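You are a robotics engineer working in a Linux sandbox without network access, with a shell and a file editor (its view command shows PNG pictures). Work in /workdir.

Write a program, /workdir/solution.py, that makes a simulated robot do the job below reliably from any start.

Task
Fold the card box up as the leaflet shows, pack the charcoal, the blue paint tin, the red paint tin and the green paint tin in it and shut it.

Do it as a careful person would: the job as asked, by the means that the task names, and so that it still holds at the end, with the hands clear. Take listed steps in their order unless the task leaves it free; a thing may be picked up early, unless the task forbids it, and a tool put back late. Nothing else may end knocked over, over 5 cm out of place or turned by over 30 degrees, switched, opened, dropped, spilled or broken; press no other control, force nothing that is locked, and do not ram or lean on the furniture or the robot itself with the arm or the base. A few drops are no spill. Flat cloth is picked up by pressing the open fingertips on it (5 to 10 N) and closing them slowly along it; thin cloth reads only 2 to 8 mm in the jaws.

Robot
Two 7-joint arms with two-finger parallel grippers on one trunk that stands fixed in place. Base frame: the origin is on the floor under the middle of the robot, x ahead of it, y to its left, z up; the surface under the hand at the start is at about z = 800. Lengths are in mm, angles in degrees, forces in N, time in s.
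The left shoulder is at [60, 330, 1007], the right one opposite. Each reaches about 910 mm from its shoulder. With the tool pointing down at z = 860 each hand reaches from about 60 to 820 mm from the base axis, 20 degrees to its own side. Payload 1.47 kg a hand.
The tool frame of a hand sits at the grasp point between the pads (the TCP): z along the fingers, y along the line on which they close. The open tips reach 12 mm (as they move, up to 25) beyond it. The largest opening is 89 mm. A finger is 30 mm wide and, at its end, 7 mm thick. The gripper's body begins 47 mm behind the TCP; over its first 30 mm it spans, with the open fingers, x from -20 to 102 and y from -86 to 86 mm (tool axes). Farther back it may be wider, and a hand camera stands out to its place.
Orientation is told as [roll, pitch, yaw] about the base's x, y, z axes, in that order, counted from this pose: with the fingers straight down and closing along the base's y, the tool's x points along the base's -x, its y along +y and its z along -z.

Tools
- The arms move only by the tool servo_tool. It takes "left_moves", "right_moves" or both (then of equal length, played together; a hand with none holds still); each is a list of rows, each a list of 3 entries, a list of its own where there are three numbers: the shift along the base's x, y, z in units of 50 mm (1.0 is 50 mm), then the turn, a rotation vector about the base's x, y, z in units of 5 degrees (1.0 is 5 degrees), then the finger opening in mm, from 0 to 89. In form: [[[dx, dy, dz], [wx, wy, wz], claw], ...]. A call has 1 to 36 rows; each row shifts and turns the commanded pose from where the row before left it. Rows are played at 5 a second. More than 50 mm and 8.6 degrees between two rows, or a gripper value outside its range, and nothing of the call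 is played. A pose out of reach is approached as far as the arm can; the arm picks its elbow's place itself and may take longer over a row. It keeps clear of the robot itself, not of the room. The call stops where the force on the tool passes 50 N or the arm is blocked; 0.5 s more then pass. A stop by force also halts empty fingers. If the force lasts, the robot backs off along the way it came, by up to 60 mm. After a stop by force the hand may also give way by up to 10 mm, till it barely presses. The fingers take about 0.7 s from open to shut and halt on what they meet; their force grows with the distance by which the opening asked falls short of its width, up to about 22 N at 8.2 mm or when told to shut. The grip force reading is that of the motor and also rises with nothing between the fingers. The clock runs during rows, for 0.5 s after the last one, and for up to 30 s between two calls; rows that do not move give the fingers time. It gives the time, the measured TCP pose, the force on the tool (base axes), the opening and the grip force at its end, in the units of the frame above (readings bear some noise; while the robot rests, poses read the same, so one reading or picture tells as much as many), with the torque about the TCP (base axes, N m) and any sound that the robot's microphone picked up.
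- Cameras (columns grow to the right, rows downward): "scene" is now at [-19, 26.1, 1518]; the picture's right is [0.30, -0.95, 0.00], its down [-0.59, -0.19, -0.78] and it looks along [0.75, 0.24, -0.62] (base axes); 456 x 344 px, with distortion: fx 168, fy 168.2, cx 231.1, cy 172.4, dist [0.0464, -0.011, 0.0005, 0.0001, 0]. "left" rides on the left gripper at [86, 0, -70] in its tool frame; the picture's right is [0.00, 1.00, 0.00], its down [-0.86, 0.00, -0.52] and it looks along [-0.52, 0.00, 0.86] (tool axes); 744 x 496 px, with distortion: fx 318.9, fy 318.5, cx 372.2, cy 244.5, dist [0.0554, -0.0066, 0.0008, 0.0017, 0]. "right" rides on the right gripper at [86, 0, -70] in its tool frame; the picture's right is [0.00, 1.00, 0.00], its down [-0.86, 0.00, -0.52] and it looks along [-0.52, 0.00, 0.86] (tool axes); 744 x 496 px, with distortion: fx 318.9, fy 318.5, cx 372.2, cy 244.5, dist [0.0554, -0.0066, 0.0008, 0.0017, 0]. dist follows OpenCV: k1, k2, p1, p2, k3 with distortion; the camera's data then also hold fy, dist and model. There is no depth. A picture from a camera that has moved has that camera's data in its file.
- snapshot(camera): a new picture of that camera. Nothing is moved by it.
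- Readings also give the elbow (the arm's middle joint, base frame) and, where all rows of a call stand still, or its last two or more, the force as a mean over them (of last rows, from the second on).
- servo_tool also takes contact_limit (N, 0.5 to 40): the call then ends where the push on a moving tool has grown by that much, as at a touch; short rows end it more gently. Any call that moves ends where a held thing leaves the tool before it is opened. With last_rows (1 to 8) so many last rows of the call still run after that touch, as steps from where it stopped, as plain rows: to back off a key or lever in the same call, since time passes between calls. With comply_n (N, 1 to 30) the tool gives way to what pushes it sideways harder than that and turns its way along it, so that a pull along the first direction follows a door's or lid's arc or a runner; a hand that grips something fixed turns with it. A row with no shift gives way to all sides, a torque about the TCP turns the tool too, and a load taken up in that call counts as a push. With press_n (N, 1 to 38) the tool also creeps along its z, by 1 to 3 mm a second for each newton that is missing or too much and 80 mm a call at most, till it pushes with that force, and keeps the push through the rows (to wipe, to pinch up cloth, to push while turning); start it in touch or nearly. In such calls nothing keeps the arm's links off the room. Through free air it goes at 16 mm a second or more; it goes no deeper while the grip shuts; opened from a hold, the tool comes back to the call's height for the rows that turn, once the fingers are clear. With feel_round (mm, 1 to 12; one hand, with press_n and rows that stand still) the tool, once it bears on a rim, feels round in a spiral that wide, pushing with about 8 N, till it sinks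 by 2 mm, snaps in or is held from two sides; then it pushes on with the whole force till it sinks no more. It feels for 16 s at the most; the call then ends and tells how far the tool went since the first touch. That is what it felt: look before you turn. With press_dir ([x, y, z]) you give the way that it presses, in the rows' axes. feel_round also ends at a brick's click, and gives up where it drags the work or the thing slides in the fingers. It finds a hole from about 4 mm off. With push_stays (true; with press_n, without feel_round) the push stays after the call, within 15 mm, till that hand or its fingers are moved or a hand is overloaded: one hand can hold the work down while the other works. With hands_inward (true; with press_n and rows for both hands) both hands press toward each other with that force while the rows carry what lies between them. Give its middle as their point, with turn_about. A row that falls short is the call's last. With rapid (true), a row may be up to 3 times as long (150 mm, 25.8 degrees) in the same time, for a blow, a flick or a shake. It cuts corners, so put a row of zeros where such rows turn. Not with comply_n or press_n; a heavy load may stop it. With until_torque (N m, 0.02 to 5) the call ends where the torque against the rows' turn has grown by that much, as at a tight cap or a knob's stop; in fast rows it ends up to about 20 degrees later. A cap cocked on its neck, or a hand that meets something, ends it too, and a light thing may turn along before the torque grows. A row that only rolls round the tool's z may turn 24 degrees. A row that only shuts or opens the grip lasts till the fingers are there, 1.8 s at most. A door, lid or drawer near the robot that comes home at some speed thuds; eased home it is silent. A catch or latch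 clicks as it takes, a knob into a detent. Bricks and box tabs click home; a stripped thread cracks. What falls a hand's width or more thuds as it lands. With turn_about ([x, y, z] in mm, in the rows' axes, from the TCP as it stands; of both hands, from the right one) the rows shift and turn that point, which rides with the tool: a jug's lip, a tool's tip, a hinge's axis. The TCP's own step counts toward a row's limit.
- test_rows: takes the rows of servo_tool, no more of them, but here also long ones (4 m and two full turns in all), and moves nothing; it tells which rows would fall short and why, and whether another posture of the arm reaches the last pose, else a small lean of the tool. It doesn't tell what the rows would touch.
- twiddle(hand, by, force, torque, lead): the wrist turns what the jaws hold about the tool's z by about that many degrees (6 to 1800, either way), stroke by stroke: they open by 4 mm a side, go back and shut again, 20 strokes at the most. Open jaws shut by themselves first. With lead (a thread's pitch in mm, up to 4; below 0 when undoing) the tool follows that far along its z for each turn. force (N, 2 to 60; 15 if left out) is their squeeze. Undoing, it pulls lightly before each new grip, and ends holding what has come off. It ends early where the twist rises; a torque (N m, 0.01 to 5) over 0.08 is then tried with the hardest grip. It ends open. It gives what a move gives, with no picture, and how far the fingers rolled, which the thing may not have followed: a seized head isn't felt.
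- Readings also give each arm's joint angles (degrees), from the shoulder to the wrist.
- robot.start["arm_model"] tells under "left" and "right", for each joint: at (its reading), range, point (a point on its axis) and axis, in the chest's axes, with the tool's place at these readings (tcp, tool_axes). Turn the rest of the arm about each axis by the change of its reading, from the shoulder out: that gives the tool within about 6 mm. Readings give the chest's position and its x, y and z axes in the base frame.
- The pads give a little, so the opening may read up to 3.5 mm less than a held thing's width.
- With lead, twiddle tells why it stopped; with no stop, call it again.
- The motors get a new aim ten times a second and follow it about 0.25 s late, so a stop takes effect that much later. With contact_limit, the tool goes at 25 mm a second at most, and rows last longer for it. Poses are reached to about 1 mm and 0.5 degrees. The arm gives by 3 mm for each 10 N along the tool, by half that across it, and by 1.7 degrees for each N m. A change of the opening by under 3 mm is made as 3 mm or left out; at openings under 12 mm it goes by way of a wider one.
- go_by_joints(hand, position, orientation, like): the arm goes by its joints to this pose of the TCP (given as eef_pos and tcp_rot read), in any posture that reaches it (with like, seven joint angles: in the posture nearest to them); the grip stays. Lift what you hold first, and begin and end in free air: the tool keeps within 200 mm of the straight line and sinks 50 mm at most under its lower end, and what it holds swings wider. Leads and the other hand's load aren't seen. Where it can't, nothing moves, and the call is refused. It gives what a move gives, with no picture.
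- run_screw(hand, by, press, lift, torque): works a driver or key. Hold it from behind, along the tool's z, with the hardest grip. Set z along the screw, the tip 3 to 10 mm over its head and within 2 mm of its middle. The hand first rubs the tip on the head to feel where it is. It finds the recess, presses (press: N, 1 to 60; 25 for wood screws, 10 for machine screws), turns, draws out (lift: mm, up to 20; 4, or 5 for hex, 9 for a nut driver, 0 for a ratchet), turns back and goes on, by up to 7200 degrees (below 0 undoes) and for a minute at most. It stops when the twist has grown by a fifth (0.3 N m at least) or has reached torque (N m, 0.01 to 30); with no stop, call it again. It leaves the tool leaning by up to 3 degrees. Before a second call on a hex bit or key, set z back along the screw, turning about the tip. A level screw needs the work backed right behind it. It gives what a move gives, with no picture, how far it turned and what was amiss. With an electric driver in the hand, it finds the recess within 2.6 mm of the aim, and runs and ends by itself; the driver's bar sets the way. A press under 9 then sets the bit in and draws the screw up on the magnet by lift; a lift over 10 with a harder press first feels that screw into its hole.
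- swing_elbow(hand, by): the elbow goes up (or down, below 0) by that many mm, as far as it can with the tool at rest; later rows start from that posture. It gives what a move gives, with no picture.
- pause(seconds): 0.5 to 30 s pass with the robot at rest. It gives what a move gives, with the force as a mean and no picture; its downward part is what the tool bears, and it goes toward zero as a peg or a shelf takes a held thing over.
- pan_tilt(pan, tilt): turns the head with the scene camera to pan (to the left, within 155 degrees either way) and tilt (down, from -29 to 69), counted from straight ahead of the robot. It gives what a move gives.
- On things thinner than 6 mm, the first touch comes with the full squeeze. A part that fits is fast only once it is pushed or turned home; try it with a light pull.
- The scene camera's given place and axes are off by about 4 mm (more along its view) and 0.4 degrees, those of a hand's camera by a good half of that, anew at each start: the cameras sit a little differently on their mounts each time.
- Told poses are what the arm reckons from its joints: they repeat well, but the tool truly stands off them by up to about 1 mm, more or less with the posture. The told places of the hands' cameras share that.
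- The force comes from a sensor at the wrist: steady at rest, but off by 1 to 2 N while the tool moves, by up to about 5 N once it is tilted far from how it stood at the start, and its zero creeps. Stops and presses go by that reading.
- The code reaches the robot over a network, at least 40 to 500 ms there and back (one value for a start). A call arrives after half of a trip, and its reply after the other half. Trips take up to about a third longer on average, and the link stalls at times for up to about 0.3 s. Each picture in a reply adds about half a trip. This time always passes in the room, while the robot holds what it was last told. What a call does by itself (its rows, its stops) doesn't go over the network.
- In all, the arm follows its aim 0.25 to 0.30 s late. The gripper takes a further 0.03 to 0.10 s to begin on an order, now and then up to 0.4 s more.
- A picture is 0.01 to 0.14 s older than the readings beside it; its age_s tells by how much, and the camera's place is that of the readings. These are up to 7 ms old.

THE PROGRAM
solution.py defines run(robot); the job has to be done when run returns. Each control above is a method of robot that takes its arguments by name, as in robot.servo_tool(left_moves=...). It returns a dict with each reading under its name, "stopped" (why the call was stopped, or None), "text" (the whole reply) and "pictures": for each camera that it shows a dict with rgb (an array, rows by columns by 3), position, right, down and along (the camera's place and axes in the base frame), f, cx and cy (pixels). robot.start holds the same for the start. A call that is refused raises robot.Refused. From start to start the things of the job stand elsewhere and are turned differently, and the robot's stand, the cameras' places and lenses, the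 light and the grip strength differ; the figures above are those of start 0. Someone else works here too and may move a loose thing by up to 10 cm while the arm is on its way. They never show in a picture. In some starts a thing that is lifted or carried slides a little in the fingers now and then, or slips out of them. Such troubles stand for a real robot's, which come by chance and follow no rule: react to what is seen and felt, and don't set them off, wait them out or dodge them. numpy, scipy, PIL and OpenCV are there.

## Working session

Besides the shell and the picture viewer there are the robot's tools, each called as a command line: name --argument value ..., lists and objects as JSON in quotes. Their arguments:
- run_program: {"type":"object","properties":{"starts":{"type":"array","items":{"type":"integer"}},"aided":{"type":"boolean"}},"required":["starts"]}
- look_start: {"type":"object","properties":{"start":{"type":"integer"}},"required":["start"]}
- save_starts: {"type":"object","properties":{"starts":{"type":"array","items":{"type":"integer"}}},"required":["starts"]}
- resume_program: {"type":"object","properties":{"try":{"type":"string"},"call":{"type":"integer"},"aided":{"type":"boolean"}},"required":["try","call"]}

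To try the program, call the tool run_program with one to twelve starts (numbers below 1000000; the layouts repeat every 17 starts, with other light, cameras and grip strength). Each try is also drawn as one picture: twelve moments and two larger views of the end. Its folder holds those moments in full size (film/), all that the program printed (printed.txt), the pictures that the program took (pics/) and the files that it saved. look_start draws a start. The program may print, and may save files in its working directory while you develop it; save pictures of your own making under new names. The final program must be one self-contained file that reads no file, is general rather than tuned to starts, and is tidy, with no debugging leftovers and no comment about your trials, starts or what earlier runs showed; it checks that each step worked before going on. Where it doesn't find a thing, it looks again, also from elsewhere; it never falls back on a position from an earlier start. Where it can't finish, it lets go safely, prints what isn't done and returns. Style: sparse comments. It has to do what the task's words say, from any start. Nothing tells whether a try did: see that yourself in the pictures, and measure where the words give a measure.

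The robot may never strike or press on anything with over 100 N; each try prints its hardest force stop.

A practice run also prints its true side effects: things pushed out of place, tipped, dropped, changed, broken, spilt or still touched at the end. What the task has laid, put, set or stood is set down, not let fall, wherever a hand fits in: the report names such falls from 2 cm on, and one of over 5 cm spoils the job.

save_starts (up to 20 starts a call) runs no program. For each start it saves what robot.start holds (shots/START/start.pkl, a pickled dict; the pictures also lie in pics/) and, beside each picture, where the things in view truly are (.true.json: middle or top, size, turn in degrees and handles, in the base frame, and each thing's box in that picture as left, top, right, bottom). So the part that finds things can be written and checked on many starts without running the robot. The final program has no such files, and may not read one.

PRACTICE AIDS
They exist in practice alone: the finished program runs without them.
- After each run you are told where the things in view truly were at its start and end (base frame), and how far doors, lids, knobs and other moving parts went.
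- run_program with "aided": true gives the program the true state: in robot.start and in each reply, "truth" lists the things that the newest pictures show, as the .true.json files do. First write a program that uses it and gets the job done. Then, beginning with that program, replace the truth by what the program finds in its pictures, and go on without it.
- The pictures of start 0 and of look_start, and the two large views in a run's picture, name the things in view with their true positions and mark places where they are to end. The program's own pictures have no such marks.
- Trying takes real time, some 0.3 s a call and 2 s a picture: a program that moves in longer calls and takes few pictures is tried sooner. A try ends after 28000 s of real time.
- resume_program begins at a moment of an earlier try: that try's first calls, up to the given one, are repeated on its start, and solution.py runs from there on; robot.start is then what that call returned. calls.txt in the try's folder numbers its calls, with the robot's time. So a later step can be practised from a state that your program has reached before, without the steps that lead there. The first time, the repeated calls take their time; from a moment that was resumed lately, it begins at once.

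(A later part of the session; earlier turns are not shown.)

```bash
cd /workdir; cp dev/final_117.py solution.py; cat runs/120*/trace.txt
```

```text
pinch 6 [ 89.9  70.7 109.4] 270.0 [ 1.8 -0.8  0.7] [ 25.9 -80.   22.2] 9.6 7.8 
   !! 5 heard: click, click
-15 [89.6 85.5 94.9] 270.0 [-7.5 -6.2 31. ] [ 26.3 -80.2  16.6] 9.6 8.3 heard: click, click
opened [90.5 87.6 91.6] 269.7 [-6.4 -3.9 28.1] [ 26.7 -77.9  15. ] 13.7 1.5 heard: click, click
up [89.4 87.7 91.5] 268.6 [0.  0.9 1. ] [ 25.3 -79.6  22.8] 12.9 0.1 heard: click, click
```

```bash
cd /workdir && cmp solution.py dev/final_117.py && echo same && diff -r src dev/src_117 && echo srcsame; wc -l src/*.py solution.py; cat dev/mk.sh
```

```text
same
srcsame
    53 src/a_geo.py
    79 src/b_model.py
   293 src/b_sight.py
   157 src/c_arms.py
   200 src/d_job.py
   291 src/e_fold.py
   296 src/f_pack.py
    15 src/g_run.py
  1384 solution.py
  2768 total
cd /workdir
if [ "$1" = final ]; then cat src/[a-g]_*.py > solution.py; else cat src/[a-f]_*.py dev/${1:-m}.py dev/aid.py > solution.py; fi
python3 -c "import ast;ast.parse(open('solution.py').read())"
```

```bash
cd /workdir && cat src/e_fold.py
```

```text
    def crack(self, hand, hinge, out, length, R, push, top=62):
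        """Presses the fingertips against a flat panel's free edge and carries it up. Gives how far out the edge lay."""
        out_base = rot(Z, self.pose[2]) @ out
        beside = lambda z: self.at(hand, hinge + out * (length + 14) + Z * z, R)
        self.fly(hand, beside(110), 130)
        self.path(hand, [beside(70)], step=25)
        for _ in range(2):
            self.lower(hand, [beside(30), beside(6)])
            rest = self.force(hand)
            self.shift(hand, -Z * 12, contact_limit=2, step=1.5)
            p = self.aim[hand][0] - Z * 1.2
            self.path(hand, [(p, None, None), (p - out_base * 9, None, None)], step=3)
            for _ in range(7):
                felt = self.force(hand) - rest
                missing = push - felt @ out_base + 0.3 * max(felt[2], 0)
                if missing < 1.5:
                    break
                self.shift(hand, -out_base * np.clip(missing / 1.5, 1, 5) + Z * min(0, felt[2] - 1) * 0.1, step=2)
            error = (self.fingertips(hand) - hinge) @ out - 7 - length
            preload = (self.measured(hand)[0] - self.aim[hand][0]) @ out_base
            if missing > 5 or abs(error) > 14:
                self.shift(hand, out_base * 45 + Z * 3, step=12)
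                break
            way, firm = [], max(preload, 7) + 2
            for t in np.r_[2:40:2, 40:top + 1:4]:
                r = length - np.interp(t, [0, 16, 34, top], [preload, firm, firm, 5])
                way.append(self.at(hand, hinge + out * (error + r * cos(t) + 1.5 * sin(t) + 7) + Z * (1.5 + r * sin(t) - 1.5 * cos(t)), R))
            self.path(hand, way)
            self.wait(3)
            carried = np.linalg.norm(self.force(hand) - rest) > 2
            self.shift(hand, out_base * 45 + Z * 3, step=12)
            if carried:
                return error
        return 0.

    def overfold(self, hand, hinge, out, length, R, top):
        """Sweeps a half-raised panel far past upright and dwells, as the crease springs back."""
        r, k = length - 9, length / 51
        point = lambda d, z: self.at(hand, hinge + out * (d + 7) + Z * z, R)
        arc = lambda t, r=r: point(r * cos(t) + 1.5 * sin(t), 1.5 + r * sin(t) - 1.5 * cos(t))
        if self.measured(hand)[0][2] > TABLE + 80:
            self.fly(hand, point(length + 15, 110), 130)
        self.path(hand, [point(length + 15, 30), point(length + 11, 5), point(length + 1, 5)], step=15)
        rest = self.force(hand)
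        sweep = [point(45.5 * k, 11 * k), point(33.5 * k, 22 * k), point(18.5 * k, 32 * k)]
        self.path(hand, sweep + [arc(t, np.interp(t, [90, 130], [r - 3, r])) for t in np.arange(90, min(top, 139), 6)], step=6)
        for t in np.r_[144:top:6, top]:
            self.path(hand, [arc(t)])
            if (self.force(hand) - rest)[2] > 22:
                break
        self.wait(7)
        self.path(hand, [arc(a) for a in np.arange(t - 15, 89, -15)] + [point(length - 5, r), point(length - 5, 110)], step=20)

    def fold_panel(self, name, hinge, out, length, top):
        hand, R, hinge = 'left', tool(Y if out[0] else X), np.array(hinge, float)
        if self.fold[name] < 40:
            hinge += out * np.clip(self.crack(hand, hinge - Y * 29 * abs(out[0]), out, length, R, 14), -4, 4)
        self.overfold(hand, hinge, out, length, R, top)
        self.fold[name] = 0.65 * (top - 12)
        self.look(hand, max(20, hinge[1] - 30), name)

    def fold_side(self, name):
        e = int(name[-1] + '1')
        self.bring(self.edge + 167 if e < 0 else np.clip(440, self.edge + 105, self.edge + 140))
        self.hold('right', 0, -40, 20)
        self.fold_panel(name, (e * 91.5, 15, 0), X * e, 51, 162)
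        return self.fold[name] > 68

    def fold_ear(self, name, top=146):
        """One finger backs the side wall while the other swings the ear in."""
        ex, ey = EARS[name]
        hand = 'right' if name == 'ear--' else 'left'
        if hand == 'right':
            self.hold('left', 0, 55, -30)
        elif ey < 0:
            self.hold('right', -50, -112, 20, Y)
        else:
            self.hold('right', 0, -40, 20)
        R = tool(Y * ey)
        off = -ex * np.sign(R[0, 1]) / 2

        def swing(t, z=14, out=0):
            inner = np.interp(t, [90, 130], [95, 91.5]) - 38 * sin(t) + np.interp(t, [70, 100], [8, 0]) + out
            g = np.interp(t, [0, 90, 130], [150, 113, 93]) + out - inner
            y = 93 + 38 * cos(t) + np.interp(t, [0, 90], [-8, 1.5])
            return self.at(hand, [ex * inner, ey * y, z], R, g, off * g)
        beside = lambda z: self.at(hand, [ex * 146, ey * 103, z], R)
        self.fly(hand, beside(110), 130)
        self.path(hand, [beside(70)], step=25)
        self.lower(hand, [beside(40), beside(14)])
        self.path(hand, [swing(0, 14, 12)] + [swing(t) for t in np.r_[0:top:10, top]], step=9)
        self.wait(8)
        self.path(hand, [swing(t) for t in np.arange(140, 59, -10)] + [swing(60, 110)], step=20)
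        self.fold[name] = 88
        self.look(hand, 20 if hand == 'left' else -30, name)
        return self.fold[name] > 76

    def take_end(self, hand, hinge_y, length):
        """Pinches the half-raised end panel of the blank upright, as a handle."""
        e, R = np.sign(hinge_y), tool(X)
        pad = lambda d, z, g: self.at(hand, [0, hinge_y + e * d, z], R, g, -e * g / 2, True)
        k = length / 51
        self.fly(hand, pad(length + 10, 110, 75), 110)
        self.path(hand, [pad(length + 10, 70, 75), pad(length + 6, 40, 75), pad(length + 2, 7, 72)], step=15)
        self.path(hand, [pad(45 * k, 7, 66), pad(33 * k, 17 * k, 58), pad(21 * k, 24 * k, 48), pad(9, 24 * k, 30),
                         pad(2.5, 22 * k, 10), pad(0, 22 * k, 0)] + [(None, None, 0)] * 3, step=5)
        return self.width(hand) > 1.2

    def flatten_front(self):
        """Strokes the front panels flat again from inside the box, for a fresh start."""
        hand = 'right'
        spot = lambda y, z: self.at(hand, [0, y, z], tool(X), 0, 0, True)
        self.fly(hand, spot(-40, 110), 140)
        self.lower(hand, [spot(-40, 30)])
        self.path(hand, [spot(y, z) for y, z in ((-75, 30), (-95, 22), (-108, 4), (-122, 4), (-130, 25), (-155, 22), (-172, 3))], step=6)
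        self.wait(8)
        self.shift(hand, Z * 100)
        self.fold['front'] = min(self.fold['front'], 11)
        self.look(hand, -30)

    def raise_front(self):
        """Raises the front wall by its end, then creases the narrow wall top with the pads as a splint on the fold beside it."""
        hand, R = 'right', tool(X)
        pad = lambda y, z, g: self.at(hand, [0, y, z], R, g, g / 2, True)
        self.hold('left', 0, 55, -30)
        if self.fold['inner']:
            self.flatten_front()
        self.fold['inner'] = 20
        if not self.fold['front']:
            error = self.crack(hand, -Y * 138.8, -Y, 51, R, 11, 68)
            self.pose[:2] -= heading(self.pose[2] + 90)[:2] * np.clip(error, -6, 6)
        raised = self.take_end(hand, -138.8, 51)
        if raised:
            foot, self.fold['front'] = 22 - self.fold['front'], 30
            self.path(hand, [pad(-81.5 - 56.5 * cos(a), foot + 54 * sin(a), 0) for a in np.arange(0, 86, 5)])
            self.wait(4)
            self.path(hand, [pad(-88, foot + 55, 30)] * 2 + [pad(*way) for way in ((-124, 72, 58), (-124, 33, 58), (-108, 39, 54), (-91, 45, 46))], step=9)
            self.path(hand, [pad(-91, 52.5, g) for g in (44, 44, 30, 20, 10, 0, 0, 0)])
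            raised = 1.2 < self.width(hand) < 8
        if raised:
            arc = [pad(-81.5 - 51 * cos(a), 3 + 50 * sin(a), 0) for a in np.arange(0, 81, 5)]
            self.path(hand, arc[::-1])
            rest = self.force(hand)
            for y in (-129, -126, -123, -120, -117):
                self.path(hand, [pad(y, 2, 0)] * 2)
                if np.linalg.norm(self.force(hand) - rest) > 21:
                    break
            self.wait(6)
            self.path(hand, arc)
            self.wait(2)
            self.path(hand, [pad(-115, 60, 40), pad(-135, 72, 70), pad(-140, 125, 70)], step=15)
            self.fold.update(front=33, top=33, inner=14)
        else:
            self.grip(hand, 60)
            self.shift(hand, Z * 110)
        self.look(hand, -30)
        return raised

    def astride(self, inner, outer, z, lean=0):
        """Waypoint of the right hand with its pads on either side of the front wall."""
        return self.at('right', [lean * 0.55, (inner + outer) / 2, z + 15 * sin(lean)], tool(X, lean, X), inner - outer, 0, True)

    def press_tabs(self):
        """A light pinch keeps the tabs over their slots while the leaning palm presses on the wall top. True at their clicks."""
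        hand, jaws = 'right', self.astride
        self.path(hand, [jaws(-72, -85, 14)] * 2 + [jaws(-72, -85, 12, 45)], step=5, turn=5)
        for push in (25, 29, 33):
            self.path(hand, [jaws(-75.5, -83.5, 12, 45)] * 4)
            for z in range(3, -22, -3):
                self.path(hand, [jaws(-75.5, -83.5, z, 45)], step=2)
                if self.force(hand)[2] > push:
                    break
            self.path(hand, [jaws(-73, -86, z, 45)] * 6 + [jaws(-73, -86, 12, 45)], step=6)
            if self.sounds.count('click') >= 2:
                return True
        return False

    def front_stands(self):
        """Feels outside the front wall, where it would lean if its tabs had not caught."""
        outside = lambda z: self.astride(-104, -104, z)
        self.path('right', [outside(100), outside(80)], step=20)
        touched = self.path('right', [outside(32)], step=8, contact_limit=6)
        self.path('right', [outside(100)], step=20)
        return not touched

    def roll_front(self):
        """Stands the front wall up and rolls the inner wall over the ears into its slots."""
        hand, jaws = 'right', self.astride
        tilted = lambda y, z, tilt: self.at(hand, [0, y, z], tool(X, tilt, Y), 44, 22, True)
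        squeeze = ((-49, 22), (-51, 12), (-54, 6), (-58, 6), (-62, 8), (-66, 9), (-70, 11), (-73, 13), (-77, 13), (-77, 7))
        self.hold('left', 0, 55, -30)
        self.fly(hand, tilted(-205, 110, 40), 140)
        self.path(hand, [tilted(-205, 48, 40), tilted(-145, 38, 40)], step=15)
        self.path(hand, [tilted(-83.5 - 44 * cos(a), 1.5 + 44 * sin(a), 40) for a in range(40, 91, 10)], step=8)
        self.fold.update(front=50, top=38, inner=68)
        try:
            self.path(hand, [tilted(-83.5, 45, 0), jaws(-46, -84, 32)], step=5)
            self.path(hand, [jaws(y, -83.5, z) for y, z in squeeze for _ in (0, 1)], step=5)
            latched = self.press_tabs()
        finally:
            self.grip(hand, 56)
        self.shift(hand, Z * 90, step=20)
        latched = latched or self.front_stands()
        if latched:
            self.fold.update({'front': 90, 'top': 83, 'inner': 96, 'side+': 90, 'side-': 90, 'ear+-': 90, 'ear--': 90})
        self.look(hand, -30)
        return latched

    def draw_tray(self, x):
        """Draws the box by its front wall as near to the right arm as the board lets it."""
        hand, room = 'right', [[dx, -102, 0] for dx in (-80, -40, 0, 40, 80)]
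        pinch = lambda z, g: self.at(hand, [0, -78, z], tool(X), g, 0, True)
        self.park('left')
        self.let_go(hand)
        self.look(hand)
        self.fly(hand, pinch(110, 34), 130)
        self.path(hand, [pinch(70, 34)], step=25)
        self.lower(hand, [pinch(33, 34)])
        self.holding[hand] = 'wall'
        self.path(hand, [pinch(33, 0)] * 4)
        if 6 < self.width(hand) < 14:
            start, way = self.pose.copy(), []
            for k in np.linspace(0, 1, 9)[1:]:
                dx, y, yaw = start + np.r_[x - start[0], 50 - start[1], -wrap(start[2])] * k
                self.pose = np.array([dx, max(y, self.clear_of_board(dx, yaw, room)), yaw])
                way.append(pinch(33, 0))
            self.path(hand, way, step=12)
            self.station = self.pose
        self.let_go(hand)
        self.look(hand)
        return abs(self.pose[0] - x) < 10 and abs(wrap(self.pose[2])) < 4

    def raise_back(self):
        """Stands the back wall and the lid up by the flap, then lays them back, so that the wings can be folded on the bench."""
        hand, R = 'left', tool(X)
        pad = lambda y, z, g: self.at(hand, [0, y, z], R, g, -g / 2, True)
        if self.fold['flap'] < 25:
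            self.hold('right', 0, 168, 200, X, 40)
            self.crack(hand, Y * 285.5, Y, 41, R, 14, 68)
            self.fold['flap'] = 35
        self.hold('right', 0, 45, 170)
        raised = self.take_end(hand, 285.5, 41)
        if raised:
            arc = [pad(81.5 + 203 * cos(a), 17.7 + 203 * sin(a), 0) for a in np.arange(0, 93, 4)]
            self.path(hand, arc)
            raised = self.width(hand) > 1.2
            self.path(hand, arc[::-1] if raised else [pad(305, 240, 0)])
            self.wait(5)
            self.path(hand, [pad(305, 18, 40), pad(330, 20, 70)] if raised else [pad(330, 240, 70)], step=15)
        self.fold.update(flap=50 * raised, back=3 * raised)
        self.shift(hand, Z * 100)
        self.look(hand, 170)
        return raised

    def fold_wing(self, name):
        e = int(name[-1] + '1')
        self.hold('right', 0, 168, 200, X, 40)
        self.fold_panel(name, (e * 87, 232, 0), X * e, 41, 164)
        return self.fold[name] > 85

    def fold_flap(self):
        """The flap is left short of upright: its spring against the front wall is what keeps the lid shut."""
        self.hold('right', 0, 168, 200, X, 40)
        self.fold_panel('flap', (0, 285.5, 0), Y, 41, 123)
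        return self.fold['flap'] > 60

    def raise_lid(self):
        """Stands the lid up by a wing while the right hand holds a side wall, and lets it lean back."""
        hand, R, Q = 'left', tool(-Y, 40, -Y), tool(Y, 45, Y)

        def grasp(a, g, back=0):
            turn = rot(X, a)
            return self.at(hand, np.array([0, 81.5, 1.5]) + turn @ (np.array([-86.5, 142, 16]) - R[:, 2] * back), turn @ R, g)
        self.fly('right', self.at('right', [91.5, -40, 110], Q, 30), 150)
        self.lower('right', [self.at('right', [91.5, -10, z], Q, 30) for z in (70, 33)])
        self.holding['right'] = 'wall'
        self.grip('right', 0)
        a = max(0, self.fold['back'] - 5)
        self.fly(hand, grasp(a, 34, 130), 150)
        self.path(hand, [grasp(a, 34), grasp(a, 0)] + [(None, None, 0)] * 3, step=20)
        if self.width(hand) > 1.2:
            self.path(hand, [grasp(t, 0) for t in np.arange(a + 4, 81, 4)])
            self.wait(7)
            self.path(hand, [grasp(t, 0) for t in np.arange(76, 39, -6)])
            a = 40
        self.path(hand, [grasp(a, 34)] * 2 + [grasp(a, 34, 110)], step=15)
        self.park(hand)
        self.let_go('right')
        self.look('right', 50, 'back')
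        return self.fold['back'] > 25
```

```bash
cd /workdir && cat dev/t1.py; cat src/g_run.py
```

```text
TRACE=('roll_front','press_tabs','front_stands')
def main(s):
    s.snap('scene')
    s.resume(470,(666,-134,-89)); s.holding['left']=(0,55); s.pose=np.array([579,172.6,1.5])
    hand,jaws='right',s.astride
    def st(t):
        s.snap('scene'); a=[s.true[k] for k in ('front','top','inner')]
        print(t,np.array(a),round(sum(a),1),s.force('right'),s.fingertips('right'),s.width('right'),s.state['right_gripper_force'],s.sounds)
    for g in (6,3,0):
        i,o=-79.5+g/2,-79.5-g/2
        s.path(hand,[jaws(i,o,12,45)]*4); st(f'pinch {g}')
        for z in range(3,-22,-3):
            s.path(hand,[jaws(i,o,z,45)],step=2)
            if s.force(hand)[2]>28: break
        st(z)
        s.path(hand,[jaws(-73,-86,z,45)]*6); st('opened')
        s.path(hand,[jaws(-73,-86,12,45)],step=6); st('up')
        if 'click' in s.sounds: break
def run(robot):
    job = Job(robot)
    steps = list(job.steps())
    try:
        while steps:
            job.step(*steps[0])
            steps.pop(0)
        print('The box is folded, packed and shut.')
    except Exception as trouble:
        print(f'{steps[0][0]}: {trouble}')
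        print('Not done:', ', '.join(dict.fromkeys(step[0] for step in steps)))
        try:
            job.back_off()
        except (Failed, robot.Refused) as trouble:
            print('The hands may not be clear:', trouble)
```

```bash
cd /workdir && cat src/c_arms.py src/d_job.py
```

```text
class Blocked(Failed):
    pass


def tip(opening):
    """How far the fingertips reach beyond the TCP."""
    return np.sqrt(55 ** 2 - (opening / 2 - 9) ** 2) - 31


def tool(camera, lean=0, toward=Y):
    """Tool axes: fingers down, or leant to point partly along toward, with the camera on the given side."""
    z = toward * sin(lean) - Z * cos(lean)
    x = unit(camera - z * (camera @ z))
    return np.column_stack([x, np.cross(z, x), z])


def stretch(hand, p, R):
    """Shoulder to wrist, which the arm spans up to 649 mm."""
    w = p - R[:, 2] * 269 - SHOULDER[hand]
    a = w @ R[:, 2]
    return np.hypot(a, np.sqrt(w @ w - a * a) - 76)


def within_reach(hand, point, R, offset, axis=None):
    """TCP pose that puts the tool's point offset at point, leant about it as far as the reach asks."""
    out = np.cross(point - SHOULDER[hand], Z)
    axis = out if axis is None else axis * np.sign(axis @ out)
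    for lean in range(50):
        Q = rot(axis, lean) @ R
        if stretch(hand, point - Q @ offset, Q) < 634:
            break
    return point - Q @ offset, Q


def swing_and_spin(R):
    n = np.cross(-Z, R[:, 2])
    swing = n / max(np.linalg.norm(n), 1e-9) * np.arctan2(np.linalg.norm(n), -R[2, 2])
    return swing, bearing(Rotation.from_rotvec(-swing).apply(R[:, 0]))


class Arms:
    """Moves by waypoints (TCP, axes, opening); None keeps what was."""

    def __init__(self, robot):
        self.robot, self.state, self.sounds = robot, dict(robot.start), ''
        self.aim = {h: self.measured(h) for h in SHOULDER}
        self.opening = {h: float(np.clip(self.width(h), 0, 89)) for h in SHOULDER}
        self.holding, self.carrying = dict.fromkeys(SHOULDER), False

    def note(self, reply):
        self.state.update(reply)
        self.sounds += ' '.join(line for line in reply['text'].splitlines() if 'heard' in line)
        return reply

    def measured(self, hand):
        R = Rotation.from_euler('xyz', self.state[hand + '_tcp_rot'], degrees=True).as_matrix()
        return np.array(self.state[hand + '_eef_pos'], float), R * [-1, 1, -1]

    def force(self, hand):
        return np.array(self.state[hand + '_ft_force'], float)

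    def width(self, hand):
        return self.state[hand + '_grip_width']

    def wait(self, seconds):
        self.note(self.robot.pause(seconds=seconds))

    def rows(self, hand, way, step=35, turn=7):
        """The way cut into waypoints a row apart."""
        (p0, R0), g0, rows = self.aim[hand], self.opening[hand], []
        for p, R, g in way:
            p, R, g = p0 if p is None else p, R0 if R is None else R, g0 if g is None else g
            w = Rotation.from_matrix(R @ R0.T).as_rotvec()
            n = int(np.ceil(max(1, np.linalg.norm(p - p0) / step, np.degrees(np.linalg.norm(w)) / turn)))
            rows += [(p0 + (p - p0) * k, Rotation.from_rotvec(w * k).as_matrix() @ R0, g0 + (g - g0) * k) for k in np.arange(1, n + 1) / n]
            p0, R0, g0 = p, R, g
        return rows

    def play(self, rows, **options):
        """Plays each hand's rows together. True where the call ended at a touch."""
        count = max(map(len, rows.values()))
        for k in range(0, count, 36):
            moves = {hand + '_moves': [] for hand in rows}
            for hand, way in rows.items():
                for p, R, g in (way + way[-1:] * (count - len(way)))[k:k + 36]:
                    turn = Rotation.from_matrix(R @ self.aim[hand][1].T).as_rotvec(degrees=True)
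                    moves[hand + '_moves'].append([((p - self.aim[hand][0]) / 50).tolist(), (turn / 5).tolist(), float(np.clip(g, 0, 89))])
                    self.aim[hand], self.opening[hand] = (p, R), g
            reply = self.note(self.robot.servo_tool(**moves, **options))
            stop = reply['stopped'] or ''
            if stop or 'press_n' in options or 'out of reach' in reply['text']:
                self.aim.update({hand: self.measured(hand) for hand in rows})
            if any(float(gap) > 10 for gap in re.findall(r'other arm; short by ([\d.]+)', reply['text'])):
                raise Blocked('the other arm is in the way')
            if 'as was asked' in stop:
                return True
            if 'left the tool' in stop:
                if self.carrying:
                    self.lose_load()
                done = k + int((re.findall(r'row (\d+)', stop) or [36])[0])
                return self.play({hand: self.rows(hand, way[min(done, len(way) - 1):], 49, 8.5) for hand, way in rows.items()}, **options)
            if stop:
                self.holding = {hand: spot and 'loose' for hand, spot in self.holding.items()}
                raise Blocked(stop)
        return False

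    def lose_load(self):
        self.carrying = False
        raise Blocked('it slipped from the fingers')

    def path(self, hand, way, step=35, turn=7, **options):
        return self.play({hand: self.rows(hand, way, step, turn)}, **options)

    def lower(self, hand, way):
        if self.path(hand, way, step=10, contact_limit=12):
            raise Blocked('something is in the way')

    def shift(self, hand, by, **options):
        return self.path(hand, [(self.aim[hand][0] + by, None, None)], **options)

    def grip(self, hand, opening, rows=3):
        self.path(hand, [(None, None, opening)] * rows)

    def fly(self, hand, goal, above=0):
        """Goes through free air, first up to the height above; the wrist turns the way that its joint allows."""
        p, R, g = goal
        for _ in range(3):
            (p0, R0), way = self.aim[hand], []
            if p0[2] + R0[2, 2] * 20 < TABLE + above - 10:
                p0, R0 = within_reach(hand, np.r_[(p0 + R0[:, 2] * 20)[:2], TABLE + above], R0, Z * 20)
                way = [(p0, R0, None)]
            (s0, a0), (s1, a1) = swing_and_spin(R0), swing_and_spin(R)
            b0, b1 = bearing(p0 - SHOULDER[hand]), bearing(p - SHOULDER[hand])
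            wrist = self.state[hand + '_joint angles'][6] * (1 if hand == 'left' else -1)
            spin = wrap(a1 - b1) - wrist - wrap(a0 - b0 - wrist) + wrap(b1 - b0)
            n = int(np.ceil(max(1, np.linalg.norm(p - p0) / 45, np.hypot(spin, np.degrees(np.linalg.norm(s1 - s0))) / 7.5)))
            for k in np.arange(1, n + 1) / n:
                way.append((p0 + (p - p0) * k, Rotation.from_rotvec(s0 + (s1 - s0) * k).as_matrix() @ tool(heading(a0 + spin * k)), g))
            self.path(hand, way, step=46, turn=8.5)
            at, axes = self.measured(hand)
            if np.linalg.norm(at - p) < 2.5 and Rotation.from_matrix(axes @ R.T).magnitude() < 0.014:
                return
            self.aim[hand], above = (at, axes), 0
        if np.linalg.norm(at - p) > 8:
            raise Blocked(f'the {hand} hand does not reach {np.round(p)}')

    def settle_posture(self, hand):
        """Elbow up and the camera facing away from the shoulder, so that the wrist has room both ways."""
        e = 1 if hand == 'left' else -1
        try:
            self.note(self.robot.go_by_joints(hand=hand, position=[400, e * 330, 1090], orientation=[0, 0, 180],
                                              like=[0, -20, 0, 115, 0, 88, 0]))
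        except self.robot.Refused:
            pass
        self.aim[hand] = self.measured(hand)


SEATS = {'charcoal': (0, 43), 'blue': (54, -22), 'red': (0, -22), 'green': (-54, -22)}
OUTLINE = np.array([[e * x, y, 0] for e in (1, -1) for x, y in
                    ((0, -191), (45, -191), (92, -191), (143, -136), (143, 0), (143, 136), (128, 262), (70, 327), (0, 327))], float)


def breadth(name):
    return 36 if name == 'charcoal' else 48


class Job(Arms):
    """Box frame: origin under the middle of the floor panel, y toward the lid, z up."""

    def __init__(self, robot):
        super().__init__(robot)
        self.pose = self.station = self.edge = self.board = None
        self.goods, self.laid = {}, set()
        self.fold = dict.fromkeys(HINGES, 0.)
        self.mount = {h: np.zeros(6) for h in SHOULDER}

    def at(self, hand, point, R, g=0, off=0, square=False):
        """Waypoint with the fingertips' middle, or the place off along the closing line, at a box-frame point."""
        R = rot(Z, self.pose[2]) @ R
        p, Q = within_reach(hand, place(self.pose, point), R, np.array([0, off, tip(g)]), R[:, 1] if square else None)
        dip = (np.abs(Q[2, :2]) - np.abs(R[2, :2])) @ [15, g / 2 + 7]
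        return p + Z * max(dip, 0), Q, g

    def local(self, point):
        return (point - place(self.pose, [0, 0, 0])) @ rot(Z, self.pose[2])

    def snap(self, camera):
        picture = self.note(self.robot.snapshot(camera=camera))['pictures'][camera]
        return View(picture, self.mount.get(camera, np.zeros(6)))

    def view(self, hand, target, azimuth=None, distance=310, g=None, above=130):
        """A picture with the base-frame target in the part that the fingers leave free."""
        if azimuth is None:
            azimuth = swing_and_spin(self.aim[hand][1])[1]
        sight = LENS + np.array([-sin(16), 0, cos(16)]) * distance
        self.fly(hand, (*within_reach(hand, np.array(target, float), tool(heading(azimuth)), sight), g), above)
        return self.snap(hand)

    def park(self, hand):
        self.let_go(hand)
        y = max(330, self.pose[1] + 330) if hand == 'left' else min(-250, self.pose[1] - 420)
        if np.linalg.norm(self.aim[hand][0] - [380, y, 1060]) > 60:
            self.fly(hand, (np.array([380, y, 1060]), tool(X), None), 180)

    def survey(self):
        for hand in SHOULDER:
            self.settle_posture(hand)
        for x, y in ((520, 230), (600, 120), (480, 380)):
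            view = self.view('left', [x, y, TABLE], 0, 420, 89)
            self.pose = search_box(view, marks(self.fold), np.array([x + 30., y]), 260, np.arange(-70, 290, 2))
            if match_marks(view, marks(self.fold), self.pose)[2] > 0.48:
                break
        else:
            raise Failed('the flat box was not found')
        self.calibrate('left', (0, -80, 80), 40)
        for back in (130, 200, 60):
            self.edge = find_table_edge(self.view('left', [self.pose[0] - back, self.pose[1], TABLE], 0, 380))
            if self.edge is not None and 60 < self.pose[0] - self.edge < 330:
                break
        else:
            raise Failed("the bench's edge was not found")
        self.park('left')
        for x, y in ((80, -380), (160, -380), (0, -380), (60, -480), (220, -330), (80, -260)):
            self.board = find_board(self.view('right', [self.pose[0] + x, self.pose[1] + y, TABLE], 0, 420, 89))
            if self.board is not None:
                break
        else:
            raise Failed('the board with the goods was not found')
        self.park('right')
        return True

    def calibrate(self, hand, turns, y):
        """Looks at the flat box from several sides, which tells how the camera sits on its mount."""
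        matches = []
        for turn in turns * 2:
            target = place(self.pose, [0, y, 0])
            view = self.view(hand, target, bearing(target - SHOULDER[hand]) + turn, g=89)
            pose, _, clear = read_box(view, self.pose, self.fold)
            if clear > 0.45:
                matches = matches if np.linalg.norm((pose - self.pose)[:2]) < 20 else []
                matches.append(match_marks(view, marks(self.fold), pose)[1])
                self.pose = pose
            if len(matches) == len(turns):
                break
        if len(matches) > 1:
            result = solve(matches, self.pose, self.mount[hand])
            self.pose, self.mount[hand] = result[:3], result[3:]

    def look(self, hand, y=20, asked=None):
        """Finds the box again, if need be from farther off and from other sides. Gives the picture."""
        for azimuth, distance, aside in ((0, 320, 0), (0, 320, 0), (-25, 350, -20), (0, 400, 0), (30, 380, 70), (-30, 380, -70), (0, 320, 0)):
            if distance > 350:
                self.park(OTHER[hand])
            view = self.view(hand, place(self.pose, [8, y + aside, 20]), azimuth, distance)
            pose, fold, clear = read_box(view, self.pose, self.fold, asked)
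            if clear > 0.45:
                moved, self.pose, self.fold = np.linalg.norm((pose - self.pose)[:2]), pose, fold
                if moved < 30:
                    return view
        raise Failed('the box is not to be seen')

    def clear_of_board(self, x, yaw, outline):
        """The least y of the box at which the box-frame outline points keep off the board."""
        rim = np.concatenate([np.linspace(a, b, 30) for a, b in zip(self.board, np.roll(self.board, 1, 0))])
        points = place([x, 0, yaw], outline)
        near = np.abs(rim[:, None, 0] - points[None, :, 0]) < 30
        return np.max((rim[:, None, 1] - points[None, :, 1])[near], initial=-1000)

    def flat_station(self, x):
        room = np.r_[OUTLINE - Y * 15, [[0, -232, 0], [-170, -145, 0], [170, -145, 0]]]
        return np.array([x, max(170, self.clear_of_board(x, 0, room)), 0])

    def slide(self, goal):
        """Draws the flat card over the bench, clear of the board and the back; turning it takes both hands."""
        start = self.pose.copy()
        start[2] = (start[2] + 70) % 360 - 70
        whole = goal[2] - start[2]
        turn = np.clip(1.2 * whole + 2.5 * np.sign(whole), -65, 65) if abs(whole) > 2.5 else 0
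        deepest = max(self.edge + 335, place(start, OUTLINE)[:, 0].max())
        poses = [start]
        for k in np.linspace(0, 1, 6 + int(abs(turn) / 3))[1:]:
            x, y, yaw = start + np.r_[goal[:2] - start[:2], turn] * k
            x = min(x, deepest - place([0, 0, yaw], OUTLINE)[:, 0].max())
            poses.append(np.array([x, max(y, self.clear_of_board(x, yaw, OUTLINE) + 12), yaw]))
        across, ahead = heading(90 - start[2] - turn / 2), heading(-start[2] - turn / 2)
        grips = {'left': (Z * 3, tool(ahead, 15, -across))}
        if turn:
            arm = across * (112 if abs(across[0]) > 0.4 else 160)
            grips = {'left': (Z * 3 + arm, tool(ahead, 20, -across)), 'right': (Z * 3 - arm, tool(ahead, 25, across))}
        self.park('right')
        for hand, (spot, R) in grips.items():
            self.let_go(hand)
            self.fly(hand, self.at(hand, spot + Z * 110, R), 130)
            self.path(hand, [self.at(hand, spot + Z * 70, R)], step=25)
            self.lower(hand, [self.at(hand, spot + Z * 10, R)])
            self.holding[hand] = 'loose'
            self.shift(hand, -Z * 18, contact_limit=3, step=2)
            grips[hand] = spot + Z * (self.aim[hand][0][2] - self.at(hand, spot, R)[0][2] - 4.5), R
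        ways = {hand: [] for hand in grips}
        for self.pose in poses:
            for hand, (spot, R) in grips.items():
                ways[hand].append(self.at(hand, spot, R))
        self.play({hand: self.rows(hand, way, 49, 8.5) for hand, way in ways.items()})
        for hand in grips:
            self.let_go(hand)
        self.park('right')
        self.look('left', 50)

    def bring(self, x):
        self.station = self.flat_station(x)
        for _ in range(8):
            if np.all(np.abs([*(self.pose - self.station)[:2], wrap(self.pose[2])]) < [10, 18, 5]):
                return True
            self.slide(self.station)
        raise Blocked('the card could not be drawn into place')

    def hold(self, hand, x, y, look, camera=X, lean=35):
        """Pins the card with the shut fingertips, less hard at full stretch; the push stays while the other hand works."""
        other, toward = OTHER[hand], Y if hand == 'right' else -Y
        R = tool(camera, lean, toward)
        for ease in (0, 3, 6):
            if self.holding[hand] != (x, y):
                self.park(other)
                self.let_go(hand)
                self.fly(hand, self.at(hand, np.array([x, y, 130]) - toward * 20, R), 150)
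                self.path(hand, [self.at(hand, np.array([x, y, 80]) - toward * 9, R)], step=25)
                self.lower(hand, [self.at(hand, [x, y, 40], R), self.at(hand, [x, y, 22], R)])
                self.path(hand, [self.at(hand, [x, y, 9], R)])
                if y > 132:
                    self.fold['back'] = 0
                self.holding[hand] = (x, y)
                reach = np.linalg.norm((place(self.pose, [x, y, 0]) - SHOULDER[hand])[:2])
                try:
                    self.path(hand, [(None, None, None)] * 8, press_n=np.interp(reach, [770, 900], [32, 23]) - ease,
                              press_dir=[0, 0, -1], push_stays=True, comply_n=2)
                except Blocked:
                    continue
                self.look(other, look)
            if np.linalg.norm(self.fingertips(hand)[:2] - [x, y]) < 20 and self.force(hand)[2] > 14:
                return
            self.holding[hand] = 'loose'
        raise Blocked('the card could not be held down')

    def fingertips(self, hand):
        p, R = self.measured(hand)
        return self.local(p + R[:, 2] * tip(np.clip(self.width(hand), 0, 89)))

    def let_go(self, hand):
        spot, self.holding[hand] = self.holding[hand], None
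        if spot:
            if self.width(hand) > 2:
                self.grip(hand, min(89, self.width(hand) + 16), 2)
            p, R = self.measured(hand)
            p, Q = within_reach(hand, p + R[:, 2] * 20 + Z * 130, R, Z * 20)
            self.path(hand, [(self.aim[hand][0] + Z * 45, None, None), (p, Q, None)], step=25)
            self.aim[hand] = self.measured(hand)
```

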